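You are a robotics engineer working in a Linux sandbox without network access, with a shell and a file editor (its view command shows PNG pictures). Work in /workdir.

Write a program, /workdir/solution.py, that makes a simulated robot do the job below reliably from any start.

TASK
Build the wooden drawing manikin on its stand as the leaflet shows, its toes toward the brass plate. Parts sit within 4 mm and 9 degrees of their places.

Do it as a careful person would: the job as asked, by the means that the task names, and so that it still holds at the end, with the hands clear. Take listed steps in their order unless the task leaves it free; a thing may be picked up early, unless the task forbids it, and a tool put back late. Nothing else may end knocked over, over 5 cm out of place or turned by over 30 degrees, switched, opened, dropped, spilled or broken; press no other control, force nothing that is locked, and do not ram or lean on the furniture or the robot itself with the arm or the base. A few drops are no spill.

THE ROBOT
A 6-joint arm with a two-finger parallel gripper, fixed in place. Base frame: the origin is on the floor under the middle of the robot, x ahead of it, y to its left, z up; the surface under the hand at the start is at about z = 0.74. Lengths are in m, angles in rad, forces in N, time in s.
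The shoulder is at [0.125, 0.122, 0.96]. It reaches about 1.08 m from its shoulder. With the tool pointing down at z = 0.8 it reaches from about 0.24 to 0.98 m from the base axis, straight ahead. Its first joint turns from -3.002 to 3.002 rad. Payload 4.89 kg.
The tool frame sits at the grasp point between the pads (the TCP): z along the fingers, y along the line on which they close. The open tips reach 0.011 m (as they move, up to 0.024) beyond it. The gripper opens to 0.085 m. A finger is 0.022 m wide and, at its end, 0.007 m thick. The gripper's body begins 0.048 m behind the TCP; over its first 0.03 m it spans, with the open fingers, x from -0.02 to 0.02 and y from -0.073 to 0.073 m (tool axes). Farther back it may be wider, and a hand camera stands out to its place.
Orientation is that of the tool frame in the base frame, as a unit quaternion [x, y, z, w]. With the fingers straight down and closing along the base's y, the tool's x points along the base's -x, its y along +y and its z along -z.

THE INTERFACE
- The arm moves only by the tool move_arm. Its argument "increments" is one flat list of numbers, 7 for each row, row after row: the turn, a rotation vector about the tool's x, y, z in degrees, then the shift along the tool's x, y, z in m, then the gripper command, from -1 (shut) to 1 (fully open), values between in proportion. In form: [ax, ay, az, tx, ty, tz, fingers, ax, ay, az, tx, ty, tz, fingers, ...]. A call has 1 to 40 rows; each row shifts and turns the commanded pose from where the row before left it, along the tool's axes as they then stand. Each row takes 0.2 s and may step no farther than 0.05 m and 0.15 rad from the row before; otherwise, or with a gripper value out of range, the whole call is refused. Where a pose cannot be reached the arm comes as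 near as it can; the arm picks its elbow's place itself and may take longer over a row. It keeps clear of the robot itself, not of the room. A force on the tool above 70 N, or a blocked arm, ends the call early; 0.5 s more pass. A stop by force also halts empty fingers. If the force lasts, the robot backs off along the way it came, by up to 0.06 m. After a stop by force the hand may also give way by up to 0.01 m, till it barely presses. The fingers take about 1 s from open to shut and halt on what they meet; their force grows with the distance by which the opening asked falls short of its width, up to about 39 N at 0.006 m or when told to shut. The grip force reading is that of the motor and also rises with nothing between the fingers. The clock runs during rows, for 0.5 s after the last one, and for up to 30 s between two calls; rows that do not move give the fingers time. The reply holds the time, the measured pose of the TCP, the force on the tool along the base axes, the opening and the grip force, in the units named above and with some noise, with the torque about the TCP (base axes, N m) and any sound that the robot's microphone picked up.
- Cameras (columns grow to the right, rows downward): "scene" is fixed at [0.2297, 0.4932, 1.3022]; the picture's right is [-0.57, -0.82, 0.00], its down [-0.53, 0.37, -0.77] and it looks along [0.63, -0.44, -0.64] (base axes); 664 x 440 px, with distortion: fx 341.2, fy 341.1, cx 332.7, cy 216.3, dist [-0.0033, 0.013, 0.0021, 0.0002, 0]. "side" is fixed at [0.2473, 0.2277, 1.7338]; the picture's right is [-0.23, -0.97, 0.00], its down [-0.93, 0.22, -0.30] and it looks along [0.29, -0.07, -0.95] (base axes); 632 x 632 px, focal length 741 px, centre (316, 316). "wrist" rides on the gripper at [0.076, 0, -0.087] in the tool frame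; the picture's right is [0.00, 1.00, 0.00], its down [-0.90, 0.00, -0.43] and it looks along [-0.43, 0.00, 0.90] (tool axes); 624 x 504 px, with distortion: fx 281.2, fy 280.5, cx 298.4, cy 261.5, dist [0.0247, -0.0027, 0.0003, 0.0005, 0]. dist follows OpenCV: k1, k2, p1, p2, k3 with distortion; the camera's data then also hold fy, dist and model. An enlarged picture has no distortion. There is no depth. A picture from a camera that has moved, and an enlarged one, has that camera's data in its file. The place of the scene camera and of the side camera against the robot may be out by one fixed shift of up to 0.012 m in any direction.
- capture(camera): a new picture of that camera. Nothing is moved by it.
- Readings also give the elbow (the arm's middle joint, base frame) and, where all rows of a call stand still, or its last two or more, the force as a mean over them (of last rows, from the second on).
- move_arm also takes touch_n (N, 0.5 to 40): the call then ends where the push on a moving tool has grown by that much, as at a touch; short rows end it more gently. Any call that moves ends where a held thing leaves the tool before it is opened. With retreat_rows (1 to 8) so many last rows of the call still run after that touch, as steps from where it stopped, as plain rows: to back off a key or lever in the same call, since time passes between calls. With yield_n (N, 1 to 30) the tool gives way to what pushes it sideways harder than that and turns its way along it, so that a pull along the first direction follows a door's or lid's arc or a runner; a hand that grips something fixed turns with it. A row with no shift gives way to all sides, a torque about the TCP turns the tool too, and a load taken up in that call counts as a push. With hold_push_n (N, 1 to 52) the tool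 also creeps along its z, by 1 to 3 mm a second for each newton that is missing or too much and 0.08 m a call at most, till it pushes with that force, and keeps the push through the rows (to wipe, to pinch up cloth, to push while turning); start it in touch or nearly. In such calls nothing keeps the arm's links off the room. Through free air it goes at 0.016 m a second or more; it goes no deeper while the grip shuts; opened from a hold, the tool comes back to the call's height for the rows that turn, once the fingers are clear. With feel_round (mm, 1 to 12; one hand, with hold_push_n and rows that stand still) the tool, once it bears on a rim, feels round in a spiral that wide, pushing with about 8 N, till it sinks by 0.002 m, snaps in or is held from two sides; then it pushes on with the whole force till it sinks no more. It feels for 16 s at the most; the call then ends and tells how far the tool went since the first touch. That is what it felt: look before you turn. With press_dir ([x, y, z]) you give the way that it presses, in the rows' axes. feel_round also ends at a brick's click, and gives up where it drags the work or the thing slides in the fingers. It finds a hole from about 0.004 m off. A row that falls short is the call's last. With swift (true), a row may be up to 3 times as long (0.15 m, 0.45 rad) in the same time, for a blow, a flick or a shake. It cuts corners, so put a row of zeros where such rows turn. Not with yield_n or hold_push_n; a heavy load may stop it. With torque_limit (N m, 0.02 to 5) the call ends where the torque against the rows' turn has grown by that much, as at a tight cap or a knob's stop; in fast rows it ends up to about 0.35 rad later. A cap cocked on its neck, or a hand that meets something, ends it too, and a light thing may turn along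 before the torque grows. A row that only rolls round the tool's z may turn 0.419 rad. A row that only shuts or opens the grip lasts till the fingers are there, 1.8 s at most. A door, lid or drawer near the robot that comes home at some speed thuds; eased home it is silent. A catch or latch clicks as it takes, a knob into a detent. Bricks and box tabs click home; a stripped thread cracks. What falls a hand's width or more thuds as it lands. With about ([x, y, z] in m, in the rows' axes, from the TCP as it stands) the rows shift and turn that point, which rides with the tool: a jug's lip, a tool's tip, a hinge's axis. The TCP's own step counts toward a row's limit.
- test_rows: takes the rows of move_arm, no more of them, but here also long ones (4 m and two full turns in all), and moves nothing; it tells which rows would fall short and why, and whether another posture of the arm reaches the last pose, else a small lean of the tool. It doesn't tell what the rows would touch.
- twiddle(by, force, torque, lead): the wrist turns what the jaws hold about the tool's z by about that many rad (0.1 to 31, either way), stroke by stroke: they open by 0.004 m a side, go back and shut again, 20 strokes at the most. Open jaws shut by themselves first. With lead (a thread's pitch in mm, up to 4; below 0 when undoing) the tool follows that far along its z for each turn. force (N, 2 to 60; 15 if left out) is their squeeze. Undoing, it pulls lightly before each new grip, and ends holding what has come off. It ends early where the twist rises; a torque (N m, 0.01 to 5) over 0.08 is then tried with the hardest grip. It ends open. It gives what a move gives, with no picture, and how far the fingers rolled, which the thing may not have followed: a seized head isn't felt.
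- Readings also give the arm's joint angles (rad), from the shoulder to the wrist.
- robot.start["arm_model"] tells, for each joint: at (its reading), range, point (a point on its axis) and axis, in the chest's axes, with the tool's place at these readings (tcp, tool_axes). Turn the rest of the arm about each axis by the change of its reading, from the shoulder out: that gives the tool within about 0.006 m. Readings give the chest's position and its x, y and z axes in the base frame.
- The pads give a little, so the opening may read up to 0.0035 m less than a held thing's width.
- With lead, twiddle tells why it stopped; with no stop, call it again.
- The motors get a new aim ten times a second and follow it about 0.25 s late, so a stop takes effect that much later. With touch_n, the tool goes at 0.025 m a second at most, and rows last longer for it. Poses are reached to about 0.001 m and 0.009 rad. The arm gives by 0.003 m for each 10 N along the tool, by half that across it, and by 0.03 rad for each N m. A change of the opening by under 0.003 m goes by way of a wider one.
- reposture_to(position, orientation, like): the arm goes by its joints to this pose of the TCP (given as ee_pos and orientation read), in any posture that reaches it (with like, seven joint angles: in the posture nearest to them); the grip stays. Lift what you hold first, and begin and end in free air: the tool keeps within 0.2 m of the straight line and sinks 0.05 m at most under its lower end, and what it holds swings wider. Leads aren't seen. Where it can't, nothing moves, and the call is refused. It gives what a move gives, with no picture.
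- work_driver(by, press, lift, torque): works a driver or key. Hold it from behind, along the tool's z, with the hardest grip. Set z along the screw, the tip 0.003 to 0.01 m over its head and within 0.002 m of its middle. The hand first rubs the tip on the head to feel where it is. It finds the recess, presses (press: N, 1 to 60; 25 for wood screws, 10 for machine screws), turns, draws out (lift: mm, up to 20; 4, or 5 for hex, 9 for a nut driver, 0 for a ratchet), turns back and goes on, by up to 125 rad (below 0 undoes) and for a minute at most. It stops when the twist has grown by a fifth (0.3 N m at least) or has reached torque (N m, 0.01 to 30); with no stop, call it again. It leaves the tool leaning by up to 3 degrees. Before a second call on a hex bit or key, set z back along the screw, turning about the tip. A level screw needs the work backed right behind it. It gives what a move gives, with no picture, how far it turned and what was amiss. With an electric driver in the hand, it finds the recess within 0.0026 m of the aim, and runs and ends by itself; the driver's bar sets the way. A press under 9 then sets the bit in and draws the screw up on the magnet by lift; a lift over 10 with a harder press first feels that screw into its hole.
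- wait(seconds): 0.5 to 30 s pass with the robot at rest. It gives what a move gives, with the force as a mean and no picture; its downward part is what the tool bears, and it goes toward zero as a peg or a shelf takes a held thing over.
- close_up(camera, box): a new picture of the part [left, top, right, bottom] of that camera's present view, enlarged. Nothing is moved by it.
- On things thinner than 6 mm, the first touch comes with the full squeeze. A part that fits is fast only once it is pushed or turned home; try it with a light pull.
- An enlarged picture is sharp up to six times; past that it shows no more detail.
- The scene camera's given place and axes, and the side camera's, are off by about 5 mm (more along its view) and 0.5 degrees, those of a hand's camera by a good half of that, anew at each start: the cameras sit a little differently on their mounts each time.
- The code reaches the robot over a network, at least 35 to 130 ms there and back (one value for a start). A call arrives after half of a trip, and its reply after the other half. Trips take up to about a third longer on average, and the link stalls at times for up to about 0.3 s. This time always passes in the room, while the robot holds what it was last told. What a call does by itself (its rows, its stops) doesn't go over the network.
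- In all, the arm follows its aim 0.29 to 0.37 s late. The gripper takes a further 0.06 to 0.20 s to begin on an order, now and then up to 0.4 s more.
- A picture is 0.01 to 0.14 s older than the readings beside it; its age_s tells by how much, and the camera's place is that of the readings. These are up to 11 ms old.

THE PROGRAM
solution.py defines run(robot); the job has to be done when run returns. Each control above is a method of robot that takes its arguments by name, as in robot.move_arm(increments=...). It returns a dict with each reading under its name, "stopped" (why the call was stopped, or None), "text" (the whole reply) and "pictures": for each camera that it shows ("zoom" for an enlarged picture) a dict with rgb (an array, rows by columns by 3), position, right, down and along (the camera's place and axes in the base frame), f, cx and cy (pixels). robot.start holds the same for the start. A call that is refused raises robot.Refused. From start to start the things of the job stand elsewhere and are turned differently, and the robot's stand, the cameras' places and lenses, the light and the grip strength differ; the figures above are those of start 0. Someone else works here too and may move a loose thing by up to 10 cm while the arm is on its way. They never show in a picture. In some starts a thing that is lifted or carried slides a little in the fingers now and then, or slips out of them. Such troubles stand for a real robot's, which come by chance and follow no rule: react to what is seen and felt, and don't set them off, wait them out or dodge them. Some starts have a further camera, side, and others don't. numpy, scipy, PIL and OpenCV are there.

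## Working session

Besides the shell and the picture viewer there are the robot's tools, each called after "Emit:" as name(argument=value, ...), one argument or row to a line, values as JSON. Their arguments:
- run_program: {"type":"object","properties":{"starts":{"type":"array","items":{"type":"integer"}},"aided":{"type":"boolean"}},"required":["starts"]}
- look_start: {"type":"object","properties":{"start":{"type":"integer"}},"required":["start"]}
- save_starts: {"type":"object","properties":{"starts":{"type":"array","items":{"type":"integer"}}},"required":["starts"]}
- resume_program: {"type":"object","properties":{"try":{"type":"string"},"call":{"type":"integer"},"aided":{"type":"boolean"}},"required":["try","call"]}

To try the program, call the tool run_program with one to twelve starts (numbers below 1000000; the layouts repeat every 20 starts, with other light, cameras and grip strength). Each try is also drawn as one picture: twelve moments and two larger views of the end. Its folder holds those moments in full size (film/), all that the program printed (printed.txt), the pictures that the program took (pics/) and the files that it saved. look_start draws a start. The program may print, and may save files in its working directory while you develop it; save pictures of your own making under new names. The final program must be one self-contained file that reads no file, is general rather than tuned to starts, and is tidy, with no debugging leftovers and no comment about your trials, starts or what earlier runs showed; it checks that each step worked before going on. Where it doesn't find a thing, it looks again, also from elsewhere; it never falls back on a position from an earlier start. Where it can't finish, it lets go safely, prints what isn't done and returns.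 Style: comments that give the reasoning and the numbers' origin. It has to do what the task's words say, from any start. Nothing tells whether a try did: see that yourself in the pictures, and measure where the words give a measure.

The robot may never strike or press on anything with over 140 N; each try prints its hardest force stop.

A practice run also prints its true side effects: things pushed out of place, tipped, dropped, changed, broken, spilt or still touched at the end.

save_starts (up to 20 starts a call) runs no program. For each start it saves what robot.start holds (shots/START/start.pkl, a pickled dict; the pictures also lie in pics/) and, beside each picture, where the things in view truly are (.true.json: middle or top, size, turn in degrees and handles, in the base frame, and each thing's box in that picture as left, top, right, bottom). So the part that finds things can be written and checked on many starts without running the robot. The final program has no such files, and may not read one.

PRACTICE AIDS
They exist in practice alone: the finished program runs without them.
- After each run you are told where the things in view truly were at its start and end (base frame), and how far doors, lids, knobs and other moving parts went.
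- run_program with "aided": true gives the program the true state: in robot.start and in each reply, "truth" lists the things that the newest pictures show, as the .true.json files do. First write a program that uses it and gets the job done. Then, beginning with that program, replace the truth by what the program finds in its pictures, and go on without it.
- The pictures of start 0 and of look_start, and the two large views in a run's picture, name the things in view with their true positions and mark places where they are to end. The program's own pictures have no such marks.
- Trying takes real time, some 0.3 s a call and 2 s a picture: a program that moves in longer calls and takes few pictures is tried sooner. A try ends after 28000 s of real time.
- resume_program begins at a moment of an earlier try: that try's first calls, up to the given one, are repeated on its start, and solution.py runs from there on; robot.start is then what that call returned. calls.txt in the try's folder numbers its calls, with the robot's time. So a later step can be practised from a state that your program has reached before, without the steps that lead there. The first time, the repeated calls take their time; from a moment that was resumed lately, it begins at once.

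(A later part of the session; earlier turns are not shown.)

```bash
cd /workdir; cat src/d_shapes.py src/e_fit.py
```

```text
# ---------------------------------------------------------------- the shapes of the kit
# The sizes were measured from enlarged pictures, to about 0.1 mm. A part's origin is the mouth of its
# socket, its z is up as it sits in the manikin, its x runs from shoulder to shoulder, the toes point to -y.

class Piece:
    """A convex piece of a thing. Edges are looked for only between pieces of different colour."""

    def __init__(self, points, colour):
        self.points, self.colour = np.asarray(points, float), colour
        self.hull = ConvexHull(self.points)
        _, distinct = np.unique(np.round(self.hull.equations, 4), axis=0, return_index=True)
        self.planes = self.hull.equations[distinct]
        self.middle = (self.points.min(0) + self.points.max(0)) / 2
        self.radius = np.linalg.norm(self.points - self.middle, axis=1).max()

    def entry(self, origin, rays):
        """How far along each ray it is entered; infinite for a miss."""
        slope = rays @ self.planes[:, :3].T
        reach = -(self.planes[:, :3] @ origin + self.planes[:, 3]) / np.where(slope == 0, 1e-12, slope)
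        enter = np.where(slope < 0, reach, -np.inf).max(1)
        leave = np.where(slope >= 0, reach, np.inf).min(1)
        return np.where((enter < leave) & (enter > 0), enter, np.inf)

    def skin(self, spacing):
        """Points all over its surface, about spacing apart."""
        points = []
        for corners in self.points[self.hull.simplices]:
            count = int(np.ceil(1.5 * np.linalg.norm(corners - np.roll(corners, 1, 0), axis=1).max() / spacing))
            i, j = np.triu_indices(count + 1)
            points.append(np.c_[i, j - i, count - j] / count @ corners)
        points = np.vstack([self.points] + points)
        return points[np.unique(np.floor(points / spacing), axis=0, return_index=True)[1]]


class Shape:
    def __init__(self, pieces, spacing=2.5):
        self.pieces = pieces
        self.corners = np.vstack([piece.points for piece in pieces])
        self.cloud = np.vstack([piece.skin(spacing) for piece in pieces])
        self.low, self.high = self.corners.min(0), self.corners.max(0)
        self.middle, self.radius = (self.low + self.high) / 2, np.linalg.norm(self.high - self.low) / 2
        volumes = [piece.hull.volume for piece in pieces]
        self.mass_centre = np.average([piece.points.mean(0) for piece in pieces], axis=0, weights=volumes)


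def turned(rings, colour="wood", at=np.eye(4), sides=32, squareness=2.0):
    """A piece through rings (z, radius) or (z, half width, half depth)."""
    angle = np.arange(sides) * 2 * np.pi / sides
    c, s = np.cos(angle), np.sin(angle)
    scale = (abs(c) ** squareness + abs(s) ** squareness) ** (-1 / squareness)
    points = [np.c_[ring[1] * c * scale, ring[-1] * s * scale, np.full(sides, ring[0])] for ring in rings]
    return Piece(moved(at, np.vstack(points)), colour)


def block(rings, colour="wood", at=np.eye(4)):
    """A piece through rectangles (z, half width, half depth)."""
    return Piece(moved(at, [(i * x, j * y, z) for z, x, y in rings for i in (1, -1) for j in (1, -1)]), colour)


def peg(z, x=0):
    return turned([(z - 1, 3), (z + 8.2, 3), (z + 10, 1.6)], at=shift(x, 0, 0), sides=16)


def slot(z):
    return block([(z - 0.1, 2.25, 5.25), (z + 0.02, 2.25, 5.25)], "hole")


def sideways(z):
    return shift(0, 0, z) @ about("y", 90)


def stand_shape():
    pieces = [turned([(0, 70), (16, 70), (20, 65)], "dark", shift(0, -6, 0), sides=48),
              block([(20, 19.7, 5.7), (20.6, 19.7, 5.7)], "brass", shift(0, -56, 0)),
              block([(20, 2, 5), (229, 2, 5), (233, 0.6, 3)], "steel")]
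    for x in (-16, 16):
        pieces += [block([(20, 4, 6), (24, 4, 6), (26, 3.3, 5.3)], at=shift(x, -19, 0)),
                   turned([(20, 3), (48, 3), (50, 1.6)], "steel", shift(x, 0, 0), sides=16)]
    return Shape(pieces, 3.0)


def chest_shape():
    pieces = [turned([(0, 18.9, 12.1), (13.9, 24.2, 14.2), (33.1, 28.7, 16.65), (39.2, 28.8, 16.95),
                      (46.2, 25.3, 15)], squareness=2.6),
              turned([(46, 6.7), (57.15, 6.7)]), peg(57.15)]
    for side in (-1, 1):
        pieces += [turned([(23.3, 4.3), (26, 8.4), (29.7, 10.36), (34.07, 10.96)], at=shift(42 * side, 0, 0)),
                   block([(32, 4, 2.77), (42.6, 4, 2.77), (44.1, 3, 1.77)], at=shift(42 * side, 0, 0)),
                   turned([(25 * side, 4.5), (35 * side, 4.5)], at=sideways(29.2), sides=16)]
    return Shape(pieces)


SOLE = [(4.8, 11.8), (8.8, 6.9), (10.8, -27.1), (5.75, -34.9)]
SHAPES = {
    "stand": stand_shape(),
    "foot": Shape([Piece([(side * x, y, z) for x, y in SOLE for side in (1, -1) for z in (0, 11.7)], "wood"),
                   turned([(11, 6), (13.5, 8), (16.4, 8.5), (18.9, 8.06), (20, 7.05)]),
                   turned([(19.9, 3.2), (20.02, 3.2)], "hole", sides=16)]),
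    "shin": Shape([turned([(0, 7.3), (3, 7.5), (33.4, 9.7), (44.3, 9.2), (46.1, 7.1)]),
                   turned([(46, 6.3), (49, 8.76), (52.5, 9.83), (56.1, 9.15), (58, 7.6)]), peg(58)]),
    "thigh": Shape([turned([(0, 9.27), (3.2, 9.98), (38.1, 12.36), (46.2, 11.25), (48.3, 8.7)]),
                    turned([(48.2, 7.5), (51.35, 10.08), (54.4, 11.02), (58.3, 10), (60, 8.14)], "dark"), peg(60)]),
    "pelvis": Shape([turned([(0, 28.1, 14.7), (2.8, 28.7, 16.06), (11.2, 28.95, 16.1), (24, 25.2, 14),
                             (28, 19.7, 10.9)], squareness=2.6), slot(28)]),
    "waist ball": Shape([turned([(0, 9.6), (3.7, 12.1), (9, 13.2), (14, 12.15), (18, 9.5)]), slot(18)]),
    "chest": chest_shape(),
    "head": Shape([turned([(0, 7.17), (4.5, 10.26), (12.4, 12.8), (21.85, 14.3), (30, 13.45), (36, 10.54),
                           (39.2, 6), (40, 2.5)])]),
    "upper arm": Shape([turned([(0, 10.5), (2.7, 10.96), (8.2, 10.4), (11.95, 8.4), (13.7, 6.35), (15.66, 1.64)]),
                        turned([(8, 5.8), (16, 7.5), (36, 7.5), (47, 5.64)], at=sideways(7.62), sides=24),
                        turned([(0, 5.1), (3.1, 7.5), (8.4, 8.33), (14.57, 6.6)], at=shift(52, 0, 0)),
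                        peg(14.57, 52)]),
    "forearm": Shape([turned([(0, 6.9), (2, 7.06), (13.9, 7.43), (33.8, 5.83), (35.9, 3.93)]),
                      turned([(35.8, 3.3), (38.3, 5.25), (40.8, 3.65)]),
                      turned([(40.8, 4.2, 2.8), (45.7, 7.8, 3.7), (52.7, 8.5, 3.7), (60.9, 7, 2.9), (65, 3, 1.06)],
                             sides=24)]),
    "rack": Shape([block([(0, 90, 60), (12, 90, 60)], "blue")], 4.0),
    "leaflet": Shape([block([(0, 210, 96.5), (265, 210, 1)], "paper")], 12.0),
}


class Thing:
    """A shape at a pose in the base frame."""

    def __init__(self, kind, pose):
        self.kind, self.shape, self.pose = kind, SHAPES[kind], pose

    @property
    def middle(self):
        return moved(self.pose, self.shape.middle)


def fingertip(gap):
    """How far the tips reach beyond the TCP: the fingers swing on links 57.5 mm long, from 11 mm when open."""
    return np.sqrt(57.5 ** 2 - (gap / 2 - 5.5) ** 2) - 33


def hand_boxes(gap):
    """The hand as boxes (low corner, high corner) in the tool frame, for its half at y > 0."""
    tip, pad = fingertip(gap), gap / 2
    return np.array([[(-11, pad, tip - 38), (11, pad + 7.5, tip)],                  # pad
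                     [(-11, pad + 5, tip - 38), (11, pad + 13, tip - 8)],           # back of the finger
                     [(-14, pad + 1, tip - 55), (14, pad + 31, tip - 36)],          # knuckle
                     [(-20, pad / 2 + 3, -70), (20, pad + 16, tip - 48)],           # inner link
                     [(-14, pad, -95), (14, 56 + 0.4 * pad, tip - 55)],             # outer link
                     [(-20, -1, -95), (20, 40, -48)],                               # palm
                     [(-38, -1, -175), (38, 42, -78)],                              # body
                     [(-56, -1, -128), (-30, 20, -78)],                             # box on its back
                     [(30, -1, -140), (102, 20, -80)]])                             # camera and bracket


@functools.cache
def finger_pieces(gap):
    """What of the hand its own camera can see, a little oversize."""
    pieces = []
    for low, high in hand_boxes(gap)[:6] + np.array([[-1], [1]]):
        corners = np.array(list(itertools.product(*zip(low, high))))
        pieces += [Piece(corners * [1, side, 1], "hand") for side in (1, -1)]
    return pieces

# ---------------------------------------------------------------- fitting shapes to pictures

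def first_hit(pieces, origin, rays):
    """Which of the (piece, pose) each ray meets first; -1 for none."""
    nearest, which = np.full(len(rays), np.inf), np.full(len(rays), -1)
    rays = rays / np.linalg.norm(rays, axis=1, keepdims=True)
    for index, (piece, pose) in enumerate(pieces):
        offset = moved(pose, piece.middle) - origin
        near = np.flatnonzero(offset @ offset - (rays @ offset) ** 2 < piece.radius ** 2)
        if len(near):
            reach = piece.entry(moved(inverse(pose), origin), rays[near] @ pose[:3, :3])
            closer = reach < nearest[near]
            nearest[near[closer]], which[near[closer]] = reach[closer], index
    return which


def posed(things):
    return [(piece, thing.pose) for thing in things for piece in thing.shape.pieces]


def outline(view, camera, own, others, spacing):
    """Points on the visible edges of the pieces in own: in the base frame, in the picture, normals, colours."""
    found = []
    for index, (piece, pose) in enumerate(own):
        points = moved(inverse(camera) @ pose, piece.points)
        if points[:, 2].min() < 15:
            continue
        pixels = view.pixels(points)
        ring = cv2.convexHull(pixels.astype(np.float32), returnPoints=False)[:, 0]
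        sides = np.roll(pixels[ring], -1, 0) - pixels[ring]
        lengths = np.linalg.norm(sides, axis=1)
        ends = np.cumsum(lengths)
        along = np.arange(spacing / 2, ends[-1], spacing)
        side = np.searchsorted(ends, along)
        share = (1 - (ends[side] - along) / lengths[side])[:, None]
        a, b = points[ring[side]], points[np.roll(ring, -1)[side]]
        share = share / b[:, 2:] / ((1 - share) / a[:, 2:] + share / b[:, 2:])   # perspective
        spots = a + share * (b - a)
        at = view.pixels(spots)
        normals = sides[side, ::-1] * [1, -1] / lengths[side, None]
        normals *= np.sign(((at - pixels[ring].mean(0)) * normals).sum(1))[:, None]
        inside = np.all((at > 4) & (at < view.size - 5), axis=1)
        found.append((spots[inside], at[inside], normals[inside], np.full(inside.sum(), index)))
    if not found:
        return np.zeros((0, 3)), np.zeros((0, 2)), np.zeros((0, 2)), []
    spots, at, normals, index = map(np.concatenate, zip(*found))
    pieces = own + others + [(piece, view.tool) for piece in finger_pieces(round(view.gap))]
    probes = np.vstack([at - 1.5 * normals, at + 2.5 * normals])
    within, beyond = np.split(first_hit(pieces, camera[:3, 3], view.rays(probes) @ camera[:3, :3].T), 2)
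    colours = np.array([piece.colour for piece, _ in pieces] + ["none"])
    seen = (within == index) & (colours[beyond] != colours[index]) & (colours[beyond] != "hand")
    return moved(camera, spots[seen]), at[seen], normals[seen], colours[index[seen]]


def tones(rgb):
    """Yellowness, redness and brightness. Pale wood is yellow by 20 to 35 in light or shade; the rest by about 0."""
    return rgb @ np.array([[-0.6, 1, 1 / 3], [1.6, -1, 1 / 3], [-1, 0, 1 / 3]], np.float32)


# How much it speaks for a colour's edge that its inside is yellower, redder, brighter; or less so than its outside.
# This keeps an outline off the rim of the shadow next to it, which is the sharper edge in brightness alone.
EDGE_SIGNS = {"wood": (1, 0, 0.12, 0, 0, 0.02), "brass": (1, 0, 0.12, 0, 0, 0.02), "dark": (0, 1, 0.02, 0.5, 0, 0.04),
              "hole": (0, 0, 0.03, 0.3, 0, 0.3), "steel": (0, 0, 0.15, 0.5, 0.5, 0.15),
              "blue": (0, 0, 0.02, 0.3, 1, 0.1)}


def edges_across(view, at, normals, colours, reach):
    """The four clearest edges within reach pixels along each normal: their offsets, and their strengths (0 to 1)."""
    blur = max(0.8, reach / 10)
    picture = cv2.GaussianBlur(view.rgb.astype(np.float32), (0, 0), blur)
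    step = 0.6 * blur
    offsets = np.arange(-int(reach / step) - 3, int(reach / step) + 4) * step
    colour = 0
    for aside in (-1.5, 0, 1.5):   # three lines side by side quieten the grain of wood and sensor
        scan = (at + aside * blur * normals[:, ::-1] * [1, -1])[:, None] + offsets[:, None] * normals[:, None]
        colour = colour + cv2.remap(picture, scan.astype(np.float32), None, cv2.INTER_LINEAR,
                                    borderMode=cv2.BORDER_REPLICATE) / 3
    slope = np.linalg.norm(colour[:, 2:] - colour[:, :-2], axis=2)
    inward = tones(colour[:, :-4] - colour[:, 4:])
    signs = np.array([EDGE_SIGNS[name] for name in colours])
    change = (np.maximum(np.dstack([inward, -inward]), 0) * signs[:, None]).sum(2)
    before, here, after = slope[:, :-2], slope[:, 1:-1], slope[:, 2:]
    change = np.where((here > before) & (here >= after), change, 0)
    place = offsets[2:-2] + step * np.clip((before - after) / 2 / np.minimum(before - 2 * here + after, -1e-6), -1, 1)
    best = np.argsort(-change, axis=1)[:, :4]
    change = np.take_along_axis(change, best, 1)
    strength = change ** 2 / (change ** 2 + 3 ** 2) * change / np.maximum(change[:, :1], 1e-6)
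    return np.take_along_axis(place, best, 1), strength


class Fit:
    """Moves a rigid group of things, and if asked the camera's mount, till their edges lie on those in the views.

    freedom is how far the group may be off (x, y, z in mm, then turns about them in degrees), in the axes and
    about the origin of pivot; doubt is how far its edges may be off, in mm. The outcome: change (to be put before
    the things' poses), mount, and match, the share of the expected edge that is found in its place.
    """

    def __init__(self, things, others, views, mount, pivot, freedom, doubt, mount_freedom=(0, 0)):
        self.things, self.others, self.views = things, posed(others), views
        self.pivot, self.given_mount = pivot, mount
        # Each view may be off sideways by 0.15 mm (the readings' rounding), its edges by 0.4 px (glare, blur).
        self.scale = np.r_[freedom[:3], np.radians(freedom[3:]), [mount_freedom[0]] * 3,
                           [np.radians(mount_freedom[1])] * 3, [0.15, 0.15, 0.4] * len(views)]
        self.state = np.zeros(len(self.scale))
        while True:
            self.round(doubt)
            if doubt < 0.3:
                break
            doubt /= 2

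    @property
    def change(self):
        return self.pivot @ twist((self.state * self.scale)[:6]) @ inverse(self.pivot)

    @property
    def mount(self):
        return self.given_mount @ twist((self.state * self.scale)[6:12])

    def measure(self, number, doubt):
        """For one view: the edges near the outline, and how the outline moves with the state."""
        view, values = self.views[number], self.state * self.scale
        column = 12 + 3 * number
        camera = view.tool @ self.mount @ shift(*values[column:column + 2], 0)
        own = [(piece, self.change @ pose) for piece, pose in posed(self.things)]
        spots, at, normals, colours = outline(view, camera, own, self.others, 5)
        if len(at) < 5:
            return None
        local = moved(inverse(camera), spots)
        zoom = view.f / local[:, 2]
        pull = zoom[:, None] * np.c_[normals, -(normals * local[:, :2]).sum(1) / local[:, 2]]
        pivot = self.change @ self.pivot
        turned_pull = pull @ camera[:3, :3].T @ self.pivot[:3, :3]
        slope = np.zeros((len(at), len(values)))
        slope[:, :6] = np.c_[turned_pull, np.cross((spots - pivot[:3, 3]) @ self.pivot[:3, :3], turned_pull)]
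        slope[:, 6:12] = -np.c_[pull, np.cross(local, pull)]
        slope[:, column:column + 3] = np.c_[-pull[:, :2], np.ones(len(at))]
        reach = max(3.0, 1.6 * doubt * np.median(zoom))
        offsets, strength = edges_across(view, at + values[column + 2] * normals, normals, colours, reach)
        # The shapes are good to 0.1 mm, an edge to 0.5 px; no view counts for more than 40 independent points.
        noise = np.hypot(0.5, 0.1 * zoom)
        return slope * self.scale, offsets, strength, np.full(len(at), reach), noise, \
            np.full(len(at), min(1, 40 / len(at)))

    def round(self, doubt):
        measured = [m for m in (self.measure(number, doubt) for number in range(len(self.views))) if m]
        self.match, self.points = 0.0, 0
        if not measured:
            return
        slope, offsets, strength, reach, noise, share = map(np.concatenate, zip(*measured))
        step = np.zeros(len(self.state))
        for narrowing in (0.6, 0.6, 0.45, 0.45, 0.3, 0.3, 0.2, 0.2):
            # Each point is drawn to its edges by how near and how clear they are; one with none has no say.
            width = np.maximum(narrowing * reach, noise)
            miss = offsets - (slope @ step)[:, None]
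            draw = strength * np.exp(-0.5 * (miss / width[:, None]) ** 2)
            total = draw.sum(1) + 1e-9
            weight = share * total / (total + 0.15) / np.maximum(noise, width / 2) ** 2
            normal = slope.T @ (slope * weight[:, None]) + np.eye(len(step))
            step = np.linalg.solve(normal, slope.T @ (weight * (draw * offsets).sum(1) / total) - self.state)
        self.state = self.state + step
        self.spread = np.sqrt(np.diag(np.linalg.inv(normal))) * self.scale
        miss = np.abs(offsets - (slope @ step)[:, None])
        self.match = np.average(((miss < 2 * noise[:, None]) & (strength > 0.2)).any(1), weights=share)
        self.points = len(slope)
```

```bash
cd /workdir; cat src/f_plan.py src/h_job.py
```

```text
# ---------------------------------------------------------------- keeping clear of things

FAR = 30.0          # clearances are worked out only up to this
CARRY_HEIGHT = 80   # on its way the hand stays this far over the table: over the tallest loose part, wherever it is


def box_distance(points, boxes):
    """The least distance from any of the points to any of the boxes (low corner, high corner)."""
    points = points[np.all((points > boxes[:, 0].min(0) - FAR) & (points < boxes[:, 1].max(0) + FAR), axis=1)]
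    if not len(points):
        return FAR
    outside = np.maximum(np.maximum(boxes[:, :1] - points, points - boxes[:, 1:]), 0)
    return min(FAR, np.sqrt((outside ** 2).sum(2).min()))


def segment_distance(points, a, b):
    share = np.clip((points - a) @ (b - a) / ((b - a) @ (b - a)), 0, 1)
    return np.linalg.norm(points - a - share[..., None] * (b - a), axis=-1)


def lowest(pose, boxes):
    """The height of the lowest corner of boxes that ride on pose."""
    return pose[2, 3] + (boxes * pose[2, :3]).min(1).sum(1).min()


def hand_bottom(tool, gap):
    boxes = hand_boxes(gap)
    return lowest(tool, np.concatenate([boxes, boxes * [1, -1, 1]]))


class Load:
    """A part in the fingers: grip is its pose in the tool frame."""

    def __init__(self, thing, grip, gap):
        self.thing, self.grip, self.gap = thing, grip, gap
        self.box = np.array([[thing.shape.low, thing.shape.high]])


class Room:
    """What is known to stand on the table, and ways for the arm between those things."""

    def __init__(self, kin):
        self.kin = kin
        self.table = 740.0   # as the robot's description gives it, till the stand has been measured
        self.things = []
        self.stand = None

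    def clearance(self, tool, gap, load=None, but=None, going_up=False):
        """The room left round arm, hand and load; negative out of reach. With going_up, what is lower doesn't count."""
        q = self.kin.joints(tool)
        if q is None:
            return -1.0
        links, boxes, bottom = self.kin.chain(q)[1], hand_boxes(gap), hand_bottom(tool, gap)
        # The robot keeps hand and wrist about 200 mm from its own column, and would fall short of such a pose.
        column = moved(tool, [(0, 0, 0), (100, 0, -100), (0, 0, -self.kin.hand)]) - self.kin.chest[:3, 3]
        if np.hypot(column[:, 0], column[:, 1]).min() < 215 or bottom < self.table + 0.5:
            return -1.0
        least = FAR
        for thing in self.things:
            if thing is but or (load and thing is load.thing):
                continue
            middle, reach = thing.middle, thing.shape.radius + FAR
            near_links = [link for link in links if segment_distance(middle, *link[:2]) < reach + link[2]]
            if not near_links and np.linalg.norm(middle - moved(tool, (0, 0, -60))) > reach + 135:
                continue
            cloud = moved(thing.pose, thing.shape.cloud)
            if going_up:
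                cloud = cloud[cloud[:, 2] > bottom - 0.8]
            if not len(cloud):
                continue
            points = moved(inverse(tool), cloud)
            if load:
                least = min(least, box_distance(moved(inverse(load.grip), points), load.box))
            points[:, 1] = np.abs(points[:, 1])
            least = min(least, box_distance(points, boxes))
            for a, b, radius in near_links:
                least = min(least, segment_distance(cloud[::3], a, b).min() - radius - 10)
        return least

    def exits(self, pose, top, gap, load, step):
        """Clear ways from pose up to the height top: straight up, or first away from the stand."""
        start = self.clearance(pose, gap, load, going_up=True)
        ways = [[pose]]
        if self.stand is not None:
            away = (moved(pose, (0, 0, -80)) - self.stand.pose[:3, 3]) * [1, 1, 0]
            if 10 < np.linalg.norm(away) < 130 and start < 20:
                ways.append([pose, shift(*unit(away) * 60) @ pose])
        for way in ways:
            raised = shift(0, 0, max(0, top - pose[2, 3])) @ way[-1]
            inward = unit((self.kin.chest[:3, 3] - pose[:3, 3]) * [1, 1, 0])
            # Far out, the arm gets higher only by drawing in.
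            for drawn in (shift(*inward * distance) @ raised for distance in range(0, 200, 20)):
                if self.kin.joints(drawn) is not None:
                    legs = [line(a, b, step) for a, b in zip(way, way[1:] + [drawn]) if apart(a, b)[0] > 1]
                    if all(self.clearance(p, gap, load, going_up=True) > min(start - 1.5, 12)
                           for leg in legs for p in leg):
                        yield [pose] + [p for leg in legs for p in leg + [leg[-1]] * 2]
                    break

    def route(self, start, goal, gap, load=None):
        """The lowest clear way from start to goal, with a pause at each corner so that the lagging arm cuts none."""
        step = 35 if load else 45

        def passable(pose):
            bottom = min(hand_bottom(pose, gap), lowest(pose @ load.grip, load.box) if load else np.inf)
            return bottom > self.table + CARRY_HEIGHT - 5 and self.clearance(pose, gap, load) > 18

        for top in np.arange(min(start[2, 3], goal[2, 3]), self.table + 560, 35):
            ups = [way for way in self.exits(start, top, gap, load, step) if passable(way[-1])]
            downs = [way for way in self.exits(goal, top, gap, load, step) if passable(way[-1])] if ups else []
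            for up, down in itertools.product(ups, downs):
                across = self.kin.swing(up[-1], down[-1], step)
                if across and all(passable(pose) for pose in across):
                    return up[1:] + across + down[-2::-1]
        return None


# ---------------------------------------------------------------- choosing a grip

ANY = range(0, 180, 15)
# Where a part may be gripped: (the point between the pads, its width there, headings of the closing line, a cost).
# Flat or long faces come first, as they turn a part square to the pads and keep it from tipping.
GRIP_SITES = {
    "foot": [((0, -11.55, 7), 46.7, [90], 0), ((0, -22, 7), 21.6, [0], 25)],
    "shin": [((0, 0, 43), 19.6, ANY, 0)],
    "thigh": [((0, 0, 36), 24.7, ANY, 0)],
    "pelvis": [((0, 0, 9), 32.2, [90], 0), ((0, 0, 9), 57.9, [0], 40)],
    "waist ball": [((0, 0, 9), 26.4, ANY, 0)],
    "chest": [((0, 0, 35), 33.9, [90], 0), ((0, 0, 54), 13.4, [0], 90)],
    "head": [((0, 0, 22), 28.6, ANY, 0)],
    "upper arm": [((26, 0, 7.6), 15, [90], 0), ((0, 0, 6), 21.9, [75, 90, 105], 30), ((24.7, 0, 7), 71.3, [0], 70)],
    "forearm": [((0, 0, 15), 14.9, [90], 0), ((0, 0, 15), 14.9, [60, 75, 105, 120], 10), ((0, 0, 12), 14.9, ANY, 40)],
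}
TIP_CLEARANCE = 1.8   # of the fingertips over what a part stands on: the arm's 1 mm of error, and some to spare


class Grip:
    """A way to hold a part: tool is the TCP's pose in the part's frame."""

    def __init__(self, tool, width, cost):
        self.tool, self.width, self.cost = tool, width, cost


def grips(thing):
    """All the grips that suit a part as it lies, whatever stands around it."""
    shape, pose = thing.shape, thing.pose
    ground, up = moved(pose, shape.corners)[:, 2].min(), pose[2, :3]
    for site, width, headings, cost in GRIP_SITES[thing.kind]:
        for heading, side, pitch in itertools.product(headings, (0, 180), range(-180, 180, 10)):
            turn = pointing(heading + 90 + side, pitch)
            slant = lean_of(pose @ turn @ about("x", 180))
            if slant > 52 or abs(up @ turn[:3, 1]) > 0.2:
                continue
            # The pads' middle is 5 mm beyond the TCP. Deep grips hold best, but the palm must clear the part.
            for depth in (6, 11, 16, 19):
                tool = shift(*site) @ turn @ shift(0, 0, -depth)
                tool = shift(*up * max(0, ground + TIP_CLEARANCE - hand_bottom(pose @ tool, width - 2))) @ tool
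                x, _, z = moved(inverse(tool), site)
                points = moved(inverse(tool), shape.cloud)
                points[:, 1] = np.abs(points[:, 1])
                boxes = hand_boxes(width + 2)
                if abs(x) < 9.5 and z < fingertip(width) - 2.5 and box_distance(points, boxes[:3]) > 0.2 \
                        and box_distance(points, boxes[3:]) > 2.5:
                    yield Grip(tool, width, cost + 0.015 * slant ** 2)
                    break


def crowding(clearance):
    """The cost of little room: 2 mm is the least that the arm's error allows, 12 mm is as good as free."""
    return 100 * np.exp(-clearance / 3.5) if clearance > 2 else np.inf

# ---------------------------------------------------------------- the job

class Seat:
    """A part's place in the stand's frame. plunge is how far above it the socket meets its peg, pin or rod."""

    def __init__(self, kind, x, z, plunge, yaws):
        self.kind, self.plunge, self.yaws = kind, plunge, yaws
        self.pose = shift(x, 0, z)


EITHER_WAY, ROUND = (0, 180), range(0, 360, 15)
# In the leaflet's order. Each height is the one below plus that part's own; the rod ends at 233, the pins at 50.
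SEATS = [Seat("foot", x, 20, 30, [0]) for x in (-16, 16)] \
    + [Seat("shin", x, 40, 10, ROUND) for x in (-16, 16)] \
    + [Seat("thigh", x, 98, 10, ROUND) for x in (-16, 16)] \
    + [Seat("pelvis", 0, 158, 75, EITHER_WAY), Seat("waist ball", 0, 186, 47, EITHER_WAY),
       Seat("chest", 0, 204, 29, EITHER_WAY), Seat("head", 0, 261.1, 10, ROUND)] \
    + [Seat("upper arm", x, 238.05, 10, [yaw]) for x, yaw in ((-42, 180), (42, 0))] \
    + [Seat("forearm", x, 252.6, 10, EITHER_WAY) for x in (-94, 94)]

SLACK = 9.0   # the fingers open this much wider than a part to go round it or to let it go


class Job:
    def __init__(self, robot):
        self.arm = Arm(robot)
        self.room = Room(self.arm.kin)
        self.load = None
        self.built = []   # the stand and what is on it

    # ------------------------------------------------------------ moving and looking

    def travel(self, goal, gap=None):
        """Go to goal by a clear way. The fingers take the opening gap as they arrive."""
        arm = self.arm
        way = self.room.route(arm.aim, goal, arm.gap, self.load)
        if way is None:
            raise Trouble("there is no clear way")
        arm.follow(way)
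        if gap is not None:
            arm.fingers(gap)

    def zoom(self, points):
        """A picture that these points just fill, enlarged at most the six times that stay sharp."""
        lens = self.arm.lens
        size = np.array(lens["rgb"].shape[1::-1])
        local = moved(inverse(self.arm.pose @ self.arm.mount), points)
        at = lens["f"] * local[:, :2] / np.maximum(local[:, 2:], 10) + [lens["cx"], lens["cy"]]
        low, high = np.clip(at.min(0), 0, size), np.clip(at.max(0), 0, size)
        half = size / 2 * np.clip(((high - low + 24) / size).max(), 1 / 6, 1)
        middle = np.clip((low + high) / 2, half, size - half)
        return self.arm.picture(tuple(np.round(np.r_[middle - half, middle + half])))

    def fit(self, things, views, freedom, doubt, pivot=None, **more):
        others = [thing for thing in self.room.things if thing not in things and thing.kind != "leaflet"]
        pivot = upright(things[0].pose[:3, 3], 0) if pivot is None else pivot
        return Fit(things, others, views, self.arm.mount, pivot, freedom, doubt, **more)

    def viewpoint(self, point, distance, azimuth, tilt):
        """The tool's pose from which the camera has the point in the middle of its picture."""
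        turn = pointing(azimuth, tilt)
        return shift(*point - moved(turn @ self.arm.mount, (0, 0, distance))) @ turn

    def view_stand(self):
        """Pictures of the stand from all round, steep and flat in turn."""
        stand, views = self.room.stand, []
        bearing = np.degrees(np.arctan2(stand.pose[1, 3], stand.pose[0, 3]))
        for turn, tilt in ((60, 25), (120, -10), (180, 30), (240, -10), (300, 25)):
            for distance, lean in itertools.product((230, 280, 330, 390), (tilt, tilt - 15)):
                goal = self.viewpoint(moved(stand.pose, (0, 0, 40)), distance, bearing + turn, lean)
                if self.room.clearance(goal, OPEN) > 25 and hand_bottom(goal, OPEN) > self.room.table + 100:
                    self.travel(goal)
                    views += [self.zoom(moved(stand.pose, stand.shape.pieces[0].points)), self.arm.picture()]
                    break
        return views

    def calibrate(self, views, height_doubt):
        """The views of the stand give its pose and the camera's true mount at once."""
        stand = self.room.stand
        fit = self.fit([stand], views, (6, 6, height_doubt, 0, 0, 6), 8, mount_freedom=(4, 0.4))
        stand.pose, self.arm.mount = fit.change @ stand.pose, fit.mount
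        return fit

    def free_spots(self, room_needed):
        """Places on the table with that much room round them, in among the things and so well inside its edges."""
        things = [thing for thing in self.room.things if thing.kind != "leaflet"]
        spots = np.array([(a.middle[:2] * t + b.middle[:2] * (1 - t)) for a, b in itertools.combinations(things, 2)
                          for t in (0.3, 0.5, 0.7)])
        clouds = np.vstack([moved(thing.pose, thing.shape.cloud[::7])[:, :2] for thing in self.room.things])
        room = np.array([np.linalg.norm(clouds - spot, axis=1).min() for spot in spots])
        return [np.r_[spots[i], self.room.table] for i in np.argsort(-room) if room[i] > room_needed]

    def touch_table(self):
        """Pictures leave the table's height 0.5 mm in doubt, which a slanting view doubles; a fingertip doesn't."""
        arm, room = self.arm, self.room
        for spot in self.free_spots(20):
            down = shift(*spot) @ shift(0, 0, fingertip(0)) @ pointing(np.degrees(np.arctan2(spot[1], spot[0])) + 180, 0)
            if room.clearance(shift(0, 0, 2) @ down, 0) > 10:
                self.travel(shift(0, 0, CARRY_HEIGHT) @ down, 0)
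                if not arm.feel(shift(0, 0, -4) @ down, 3):
                    break
                arm.feel(shift(0, 0, -1) @ arm.aim, 5)   # to be sure that it still bears on the table
                height = hand_bottom(arm.pose, 0)
                arm.go(shift(0, 0, CARRY_HEIGHT) @ down)
                return height if abs(height - room.table) < 3 else None
        return None

    # ------------------------------------------------------------ picking

    def best_grip(self, thing, ends):
        """The best (cost, grip, end) for taking thing to one of the poses in ends, or None."""
        room, known, best = self.room, {}, None

        def cost_at(tool, width):
            key = (np.round(tool, 2) + 0.0).tobytes()
            if key not in known:
                least = room.clearance(tool, width + SLACK, but=thing, going_up=True)
                above = room.kin.joints(shift(0, 0, 70) @ tool)
                # Near the end of its range the last joint would leave no room for correcting the turn.
                known[key] = np.inf if above is None else crowding(least) + 20 * max(0, abs(above[5]) - 2.6)
            return known[key]

        for grip in sorted(grips(thing), key=lambda grip: grip.cost):
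            if best and grip.cost >= best[0]:
                break
            start = thing.pose @ grip.tool
            cost = grip.cost + cost_at(start, grip.width)
            if cost == np.inf or (best and cost >= best[0]):
                continue
            for end in ends:
                tool = end @ grip.tool
                if lean_of(tool @ about("x", 180)) > 56 or cost_at(tool, grip.width) == np.inf:
                    continue
                swing = np.abs(room.kin.joints(tool) - room.kin.joints(start)).max()
                total = cost + cost_at(tool, grip.width) + swing
                if best is None or total < best[0]:
                    best = total, grip, end
        return best

    def ends_of(self, seat):
        return [self.room.stand.pose @ seat.pose @ about("z", yaw) for yaw in seat.yaws]

    def over(self, thing, grip):
        """The pose straight above a grip from which the camera sees the part between the open fingers."""
        tool = thing.pose @ grip.tool
        top = max(moved(thing.pose, thing.shape.corners)[:, 2].max() + 15, self.room.table + CARRY_HEIGHT)
        return shift(0, 0, top - hand_bottom(tool, grip.width)) @ tool

    def pick(self, thing, grip):
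        arm = self.arm
        self.travel(self.over(thing, grip), grip.width + SLACK)
        fit = self.fit([thing], [self.zoom(moved(thing.pose, thing.shape.corners))], (3, 3, 0.05, 0, 0, 4), 3)
        if fit.match < 0.55:
            raise Trouble(f"the {thing.kind} is not where it was")
        thing.pose = fit.change @ thing.pose
        above, tool = self.over(thing, grip), thing.pose @ grip.tool
        arm.go(above)
        if arm.feel(tool, 6):
            arm.go(above)
            raise Trouble(f"something is in the way round the {thing.kind}")
        arm.fingers(0)
        if abs(arm.gap - grip.width) > 3:
            arm.fingers(grip.width + SLACK)
            arm.go(above)
            raise Trouble(f"the fingers missed the {thing.kind}")
        # The pads centre the part between them and turn it square; along them it stays where it stood.
        x, _, z = (inverse(arm.pose) @ thing.pose @ grip.tool)[:3, 3]
        self.load = Load(thing, shift(x, 0, z) @ inverse(grip.tool), arm.gap)
        arm.go(shift(0, 0, 16) @ arm.aim, 4)   # slowly off the rack's peg

    # ------------------------------------------------------------ fitting a part

    def check_load(self):
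        """See how the part lies in the fingers now."""
        arm, load = self.arm, self.load
        thing = load.thing
        thing.pose = arm.pose @ load.grip
        view = self.zoom(moved(thing.pose, thing.shape.corners))
        pivot = upright(moved(arm.pose, (0, 0, 10)), yaw_of(arm.pose @ about("x", 180)))
        fit = self.fit([thing], [view], (0.5, 0.4, 0.15, 1, 0.5, 1.5), 2, pivot)
        thing.pose = fit.change @ thing.pose
        load.grip = inverse(arm.pose) @ thing.pose
        return fit

    def check_stand(self, end, plunge):
        """See where the stand and what is on it are now; end is the seat that matters."""
        near = moved(end, [(x, y, z) for x in (-25, 25) for y in (-25, 25) for z in (plunge - 35, plunge)])
        fit = self.fit(self.built, [self.zoom(near), self.arm.picture()], (1, 1, 0.05, 0, 0, 0.5), 2)
        for thing in self.built:
            thing.pose = fit.change @ thing.pose
        return fit

    def insert(self, end, plunge):
        """Lower the part onto its seat, giving way to what the chamfers tell. Tells whether it got there."""
        arm, grip = self.arm, self.load.grip
        seated = end @ inverse(grip)
        entry = shift(0, 0, plunge + 2.5) @ seated
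        along, across = unit(seated[:3, 0] * [1, 1, 0]), unit(seated[:3, 1] * [1, 1, 0])

        def height():
            return (arm.pose @ grip)[2, 3] - end[2, 3]

        # A chamfer catches 1.6 mm of error. The camera is least sure along its own view, so that is tried first.
        for a, b in ((0, 0), (1.6, 0), (-1.6, 0), (0, 1.5), (0, -1.5), (3, 0), (-3, 0),
                     (1.6, 1.6), (-1.6, 1.6), (1.6, -1.6), (-1.6, -1.6)):
            arm.go(shift(*along * a + across * b) @ entry, 5)
            push = 3.5
            for _ in range(10):
                touched = arm.feel(shift(0, 0, end[2, 3] - (arm.aim @ grip)[2, 3] - 2) @ arm.aim, push, 2)
                if height() < 0.9:
                    return True
                arm.rest()
                sideways = arm.force * [1, 1, 0]
                if np.linalg.norm(sideways) > 0.7 + 0.15 * abs(arm.force[2]):
                    # The arm gives 0.15 mm for each newton; a little more gets it off the chamfer.
                    arm.send([shift(*unit(sideways) * min(0.35 + 0.15 * np.linalg.norm(sideways), 1)) @ arm.aim])
                elif push < 7:
                    push = 7
                else:
                    break
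            if height() < plunge - 3:
                return False
            arm.go(shift(0, 0, entry[2, 3] - arm.aim[2, 3]) @ arm.aim, 5)
        return False

    def place(self, seat, yaw, width):
        arm, thing = self.arm, self.load.thing

        def end():
            return self.room.stand.pose @ seat.pose @ about("z", yaw)

        self.travel(shift(0, 0, seat.plunge + 15) @ end() @ inverse(self.load.grip))
        self.check_load()
        self.check_stand(end(), seat.plunge)
        if not self.insert(end(), seat.plunge):
            raise Trouble("did not go in")
        arm.fingers(width + SLACK)
        self.load, thing.pose = None, end()
        self.built.append(thing)
        arm.go(shift(0, 0, 35) @ arm.aim, 9)
        fit = self.fit([thing], [self.zoom(moved(thing.pose, thing.shape.corners))], (0.2, 0.2, 2, 0.5, 0.5, 2), 2)
```

```bash
cd /workdir; for f in env dbg truthy exp1 ov collect t_plan t2; do echo "### $f"; cat dev/$f.py; done; cat tr.py sheet.py; ls shots/0 shots/0/pics; python3 -c "
import json
d=json.load(open('shots/0/pics/'+[f for f in __import__('os').listdir('shots/0/pics') if 'side.true' in f][0]))
print(json.dumps(d)[:5000])"
```

```text
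### env
import glob,pickle,time,sys
sys.path.insert(0,'/workdir')
for f in sorted(glob.glob('/workdir/src/[a-y]_*.py')): exec(compile(open(f).read(),f,'exec'))
from sheet import sheet
np.set_printoptions(precision=2,suppress=True,linewidth=170)
def overlay(view,mount,things,others=(),scale=1):
    im=view.rgb[...,::-1].copy()
    if scale!=1: im=cv2.resize(im,None,fx=scale,fy=scale,interpolation=cv2.INTER_CUBIC)
    at=outline(view,view.tool@mount,posed(things),posed(others),4)[1]
    for u in (at+.5)*scale-.5: cv2.circle(im,(int(round(u[0])),int(round(u[1]))),1,(255,0,0),-1)
    return im
def d6(T): return np.r_[T[:3,3],np.degrees(rotvec(T))]
def unpack(v): return View(dict(v,rgb=cv2.imdecode(v['rgb'],1)),v['tool'],v['gap'])
def records(d):
    out={}; f=open(d+'/fits.pkl','rb')
    while True:
        try: r=pickle.load(f)
        except Exception: break
        r['views']=[unpack(v) for v in r['views']]; r['things']=[Thing(*t) for t in r['things']]; r['others']=[Thing(*t) for t in r['others']]; out[r['n']]=r
    return out
### dbg
import pickle,time,sys
np.set_printoptions(precision=2,suppress=True,linewidth=200)
LOG=open('log.txt','w',buffering=1); T0=time.time(); NP=[0]; NC=[0]; REC=open('fits.pkl','wb')
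def log(*a): print(f'[{time.time()-T0:.0f} #{NC[0]}]',*a,file=LOG)
def overlay(view,mount,things,others=(),scale=1):
    im=view.rgb[...,::-1].copy()
    at=outline(view,view.tool@mount,posed(things),posed(others),4)[1]
    for u in at: cv2.circle(im,(int(round(u[0])),int(round(u[1]))),1,(255,0,0),-1)
    return im
def save(name,im):
    NP[0]+=1; cv2.imwrite(f'ov_{NP[0]:03d}_{name.replace(" ","_")}.jpg',im)
def d6(T): return np.r_[T[:3,3],np.degrees(rotvec(T))]
def packv(v): return dict(rgb=cv2.imencode('.png',v.rgb)[1],f=v.f,cx=v.centre[0]+.5,cy=v.centre[1]+.5,tool=v.tool,gap=v.gap)
_fit=Job.fit
def fit_dbg(self,things,views,freedom,doubt,pivot=None,**k):
    f=_fit(self,things,views,freedom,doubt,pivot,**k); who=sys._getframe(1).f_code.co_name
    now=[Thing(t.kind,f.change@t.pose) for t in things]; others=[t for t in self.room.things if t not in things and t.kind!='leaflet']
    save(who+'_'+things[-1].kind,overlay(views[0],f.mount,now,others))
    log(f'fit{NP[0]}',who,things[0].kind,d6(inverse(f.pivot)@f.change@f.pivot),'match %.2f'%f.match,f.points,*([d6(inverse(self.arm.mount)@f.mount)] if k.get('mount_freedom') else []))
    pickle.dump(dict(n=NP[0],who=who,things=[(t.kind,t.pose) for t in things],others=[(t.kind,t.pose) for t in others],views=[packv(v) for v in views],mount=self.arm.mount,pivot=f.pivot,freedom=freedom,doubt=doubt,k=k),REC); REC.flush()
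    return f
Job.fit=fit_dbg
KNOWN={'stopped','text','time_s','ee_pos','orientation','force','ft_torque','finger_gap','finger_force','joint angles','elbow','chest position','chest axes','pictures','truth','mean force',"joints allow a turn about the tool's z of"}
class Spy:
    def __init__(s,r): s.r=r; s.start=r.start; s.Refused=r.Refused; s.job=None; s.end=None
    def __getattr__(s,n):
        def call(**k):
            r=getattr(s.r,n)(**k); NC[0]+=1; s.last=r
            odd={a:b for a,b in r.items() if a not in KNOWN}
            if 'ee_pos' in r:
                who=sys._getframe(1); names=[]
                while who and len(names)<5: names.append(who.f_code.co_name); who=who.f_back
                j=s.job; P=frame(Rotation.from_quat(r['orientation']).as_matrix(),np.array(r['ee_pos'])*1000)
                stop=r['stopped'] and ('TOUCH' if 'as much as' in r['stopped'] else r['stopped'])
                if 'insert' in names and s.end is not None:
                    Rz=s.job.room.stand.pose[:3,:3]
                    log('   ',names[1],Rz.T@((P@j.load.grip)[:3,3]-s.end[:3,3]),'F',Rz.T@r.get('mean force',r['force']),stop or '',odd or '')
                elif stop or odd or names[1]=='fingers' or 'pick' in names[:4]: log('   ',*names[1:4],'gap',round(r['finger_gap']*1000,1),'F',r['force'],'z',r['ee_pos'][2],stop or '',odd or '')
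            return r
        return call
_init=Job.__init__
def init_dbg(self,robot):
    spy=Spy(robot); _init(self,spy); spy.job=self
Job.__init__=init_dbg
_insert=Job.insert
def insert_dbg(self,end,*a):
    self.arm.robot.end=end; r=_insert(self,end,*a); log('insert ->',r); return r
Job.insert=insert_dbg
### truthy
def thing_of(o):
    kind={'peg board':'rack'}.get(o['name'],o['name'].replace('manikin ',''))
    if kind not in SHAPES: return None
    m=SHAPES[kind].middle; c=np.array(o['centre'])*1000
    T=upright(c,o['yaw'])@shift(*-m); T[2,3]=o['foot_top_z'][0]*1000
    return Thing(kind,T)
def things_of(tr):
    out=[t for t in map(thing_of,tr) if t]
    if not any(t.kind=='rack' for t in out):
        tall=[t for t in out if t.kind in('shin','thigh','forearm') and 750<t.pose[2,3]<754]
        if len(tall)==6: out.append(Thing('rack',upright((*np.mean([t.pose[:2,3] for t in tall],0),740),yaw_of(tall[0].pose))))
    return out
### exp1
def run(robot):
    j=Job(robot); arm=j.arm; room=j.room
    room.things=things_of(robot.start['truth']); room.stand=st=[t for t in room.things if t.kind=='stand'][0]
    up=arm.aim.copy(); up[2,3]=1100; arm.go(up,40)
    views=j.view_stand(); m0=arm.mount; j.calibrate(views,1); z=j.touch_table(); log('table',z,st.pose[2,3])
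    st.pose[2,3]=room.table=z; arm.mount=m0; j.calibrate(views,.1)
    loose=[t for t in room.things if t.kind in GRIP_SITES]; j.built=[st]
    for t in room.things:
        if t is not st: t.pose=shift(0,0,room.table-740)@t.pose
    for seat in SEATS:
        c=[(j.best_grip(t,j.ends_of(seat)),t) for t in loose if t.kind==seat.kind]
        (cost,g,end),t=min([x for x in c if x[0]],key=lambda x:x[0][0]); loose.remove(t)
        log('=====',seat.kind,'cost',round(cost),'tilt',round(lean_of(g.tool@about('x',180))))
        j.pick(t,g); j.place(seat,yaw_of(inverse(st.pose)@end),g.width)
    j.travel(shift(0,0,100)@arm.aim)
### ov
import sys,glob,cv2,os
sys.path.insert(0,'/workdir')
from sheet import sheet
d=sys.argv[1]; fs=sorted(glob.glob(d+'/ov_*.jpg'))
sel=sys.argv[2] if len(sys.argv)>2 else ''
if sel and sel[0].isdigit():
    idx=[]
    for p in sel.split(','):
        a=p.split('-'); idx+=range(int(a[0]),int(a[-1])+1)
    fs=[f for f in fs if int(os.path.basename(f).split('_')[1]) in idx]
elif sel: fs=[f for f in fs if any(s in f for s in sel.split(','))]
cols=int(sys.argv[3]) if len(sys.argv)>3 else 4
sheet([cv2.imread(f) for f in fs],'/workdir/pics/a.png',cols,min(624,1600//cols),[os.path.basename(f)[3:-4] for f in fs])
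### collect
import pickle,time
def run(robot):
    a=Arm(robot); L=[]; t0=time.time()
    up=a.aim.copy(); up[2,3]=1130; a.follow(line(a.aim,up,30))
    for b,r in [(25,420),(-12,420),(-50,420),(-45,690),(-12,690),(20,690)]:
        T=about('z',b)@shift(r,0,1130)@pointing(180,-10)
        a.follow(a.kin.swing(a.aim,T,40))
        for box in [None,(0,0,312,252),(312,0,624,252),(0,252,312,504),(312,252,624,504)]:
            rp=robot.close_up(camera='wrist',box=list(box or (0,0,624,504))); p=dict(rp['pictures']['zoom']); p['rgb']=cv2.imencode('.png',p['rgb'])[1]
            L.append((p,a.pose,a.gap,rp.get('truth')))
    pickle.dump((L,a.mount),open('survey.pkl','wb')); print(round(time.time()-t0))
### t_plan
exec(open('/workdir/dev/env.py').read())
exec(open('/workdir/dev/truthy.py').read())
from tr import truth
for s in map(int,sys.argv[1:]):
    st=pickle.load(open(f'/workdir/shots/{s}/start.pkl','rb'))
    class R: start=st
    j=Job(R); j.room.things=things_of(truth(s)); j.room.stand=[t for t in j.room.things if t.kind=='stand'][0]
    loose=[t for t in j.room.things if t.kind in GRIP_SITES]; out=[]; t0=time.time(); at=j.arm.aim
    for seat in SEATS:
        c=[(j.best_grip(t,j.ends_of(seat)),t) for t in loose if t.kind==seat.kind]
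        ok=[x for x in c if x[0]]
        if not ok:
            t=c[0][1]; loose.remove(t); t.pose=j.ends_of(seat)[0]; out.append(f'{seat.kind}:NONE'); continue
        (cost,g,end),t=min(ok,key=lambda x:x[0][0]); 
        a=j.over(t,g); r1=j.room.route(at,a,g.width+SLACK); b=shift(0,0,seat.plunge+12)@end@g.tool
        r2=j.room.route(a,b,g.width,Load(t,inverse(g.tool),g.width)); at=shift(0,0,40)@b
        out.append(f"{seat.kind[:5]}:{cost:.0f}/{lean_of(g.tool@about('x',180)):.0f}/{'-' if r1 is None else len(r1)}/{'-' if r2 is None else round(max(p[2,3] for p in r2)-740)}")
        loose.remove(t); t.pose=end
    print(s,round(time.time()-t0),' '.join(out))
### t2
exec(open('/workdir/dev/env.py').read())
R=records('/workdir/runs/010_start0'); r=R[2]; st=r['things'][0]; m0=r['mount']
for name,extra,zs in [('base',[],.1),('near',[5],.1),('near2',[5,9],.1),('near free z',[5,9],1)]:
    f=Fit([st],r['others'],r['views']+[v for i in extra for v in R[i]['views']],m0,r['pivot'],(6,6,zs,0,0,6),4,(4,.4))
    S=f.change@st.pose; M=f.mount; print(name,S[:3,3],round(yaw_of(S),2),d6(inverse(m0)@M),f.spread[[2,6,7,8]], (f.state*f.scale)[12:].reshape(-1,3)[:,1])
    out=[]
    for i in (5,9,13,17,21,25,29,33):
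        q=R[i]; C=S@inverse(q['things'][0].pose); th=[Thing(t.kind,C@t.pose) for t in q['things']]
        g=Fit(th,q['others'],q['views'],M,S,(1,1,.05,0,0,.5),2); out.append(d6(inverse(S)@g.change@S)[:2])
    print('  stand',np.array(out).T)
    out=[]
    for i in (4,8,12,16,20,24,28,32):
        q=R[i]; g=Fit(q['things'],q['others'],q['views'],M,q['pivot'],q['freedom'],2); out.append(d6(inverse(q['pivot'])@g.change@q['pivot'])[[0,2,4]])
    print('  load',np.array(out).T)
ims=[]
for i in (24,28,32):
    q=R[i]
    for yaw in ((0,) if i!=32 else (0,-10,-20)):
      for dz in (0,2,4):
        t=Thing(q['things'][0].kind,shift(0,0,dz)@q['things'][0].pose@about('z',yaw))
        g=Fit([t],q['others'],q['views'],M,q['pivot'],(3,.5,3,1,5,8),3); t.pose=g.change@t.pose
        print(i,yaw,dz,d6(inverse(q['pivot'])@t.pose@inverse(q['things'][0].pose)@q['pivot']),round(g.match,2),g.spread[:3],np.degrees(g.spread[3:6]))
    ims.append(overlay(q['views'][0],M,[t],q['others']))
ims+=[overlay(v,M,R[i]['things'],R[i]['others']) for i in (9,) for v in R[i]['views']]
sheet(ims,'/workdir/pics/a.png',3,530)
import json,glob,pickle,numpy as np
def truth(s):
    out=[]
    for c in ['side','scene','wrist']:
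        try: t=json.load(open(f'/workdir/shots/{s}/pics/000_{c}.true.json'))['things']
        except FileNotFoundError: continue
        for o in t:
            if not any(o['name']==p['name'] and o['centre']==p['centre'] for p in out): out.append(o)
    return out
import cv2,numpy as np
def sheet(ims,path,cols=4,w=480,labels=None):
    out=[]
    for i,im in enumerate(ims):
        h=int(w*504/624)
        im=cv2.resize(im,(w,h),interpolation=cv2.INTER_AREA)
        if labels: cv2.putText(im,str(labels[i]),(4,16),0,0.55,(0,0,255),2)
        out.append(im)
    while len(out)%cols: out.append(np.zeros_like(out[0]))
    cv2.imwrite(path,np.vstack([np.hstack(out[i:i+cols]) for i in range(0,len(out),cols)]))
shots/0:
pics
start.pkl

shots/0/pics:
000_scene.json
000_scene.png
000_scene.true.json
000_side.json
000_side.png
000_side.true.json
000_wrist.json
000_wrist.png
000_wrist.true.json
{"time_s": 0.0, "things": [{"name": "manikin stand", "centre": [0.497, 0.17, 0.856], "size": [0.14, 0.14, 0.233], "yaw": -88.0, "tilt": 0, "foot_top_z": [0.74, 0.973], "box": [264, 285, 367, 398]}, {"name": "manikin foot", "centre": [0.431, 0.043, 0.75], "size": [0.022, 0.047, 0.02], "yaw": 51.0, "tilt": 0, "foot_top_z": [0.74, 0.76], "box": [406, 355, 430, 390]}, {"name": "manikin foot", "centre": [0.324, 0.052, 0.75], "size": [0.022, 0.047, 0.02], "yaw": 56.0, "tilt": 0, "foot_top_z": [0.74, 0.76], "box": [422, 433, 445, 469]}, {"name": "manikin shin", "centre": [0.551, 0.36, 0.786], "size": [0.02, 0.02, 0.068], "yaw": -106.0, "tilt": 0, "foot_top_z": [0.752, 0.82], "box": [156, 322, 176, 345]}, {"name": "manikin shin", "centre": [0.651, 0.457, 0.786], "size": [0.02, 0.02, 0.068], "yaw": -106.0, "tilt": 0, "foot_top_z": [0.752, 0.82], "box": [72, 268, 96, 293]}, {"name": "manikin thigh",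 "centre": [0.635, 0.399, 0.787], "size": [0.024, 0.024, 0.07], "yaw": -106.0, "tilt": 0, "foot_top_z": [0.752, 0.822], "box": [116, 269, 140, 296]}, {"name": "manikin thigh", "centre": [0.618, 0.341, 0.787], "size": [0.024, 0.024, 0.07], "yaw": -106.0, "tilt": 0, "foot_top_z": [0.752, 0.822], "box": [161, 271, 183, 298]}, {"name": "manikin pelvis", "centre": [0.523, -0.206, 0.754], "size": [0.058, 0.032, 0.028], "yaw": -27.0, "tilt": 0, "foot_top_z": [0.74, 0.768]}, {"name": "manikin waist ball", "centre": [0.625, -0.061, 0.749], "size": [0.026, 0.026, 0.018], "yaw": 112.0, "tilt": 0, "foot_top_z": [0.74, 0.758], "box": [442, 218, 460, 237]}, {"name": "manikin chest", "centre": [0.616, 0.099, 0.773], "size": [0.106, 0.034, 0.067], "yaw": -75.0, "tilt": 0, "foot_top_z": [0.74, 0.807], "box": [311, 230, 380, 272]}, {"name": "manikin head", "centre": [0.551, -0.002, 0.76], "size": [0.029, 0.029, 0.04], "yaw": 165.0, "tilt": 0, "foot_top_z": [0.74, 0.78], "box": [416, 269, 437, 291]}, {"name": "manikin upper arm", "centre": [0.49, -0.069, 0.752], "size": [0.071, 0.021, 0.024], "yaw": -86.0, "tilt": 0, "foot_top_z": [0.74, 0.764], "box": [458, 301, 508, 327]}, {"name": "manikin forearm", "centre": [0.584, 0.476, 0.784], "size": [0.017, 0.015, 0.065], "yaw": -106.0, "tilt": 0, "foot_top_z": [0.752, 0.817], "box": [65, 322, 89, 341]}, {"name": "manikin upper arm", "centre": [0.35, -0.089, 0.752], "size": [0.071, 0.021, 0.024], "yaw": -107.0, "tilt": 0, "foot_top_z": [0.74, 0.764], "box": [502, 398, 557, 415]}, {"name": "manikin forearm", "centre": [0.568, 0.418, 0.784], "size": [0.017, 0.015, 0.065], "yaw": -106.0, "tilt": 0, "foot_top_z": [0.752, 0.817], "box": [111, 324, 132, 343]}, {"name": "leaflet", "centre": [0.789, -0.051, 0.873], "size": [0.42, 0.193, 0.265], "yaw": -93.0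, "tilt": 0, "foot_top_z": [0.74, 1.005], "box": [257, 0, 592, 213]}]}
```

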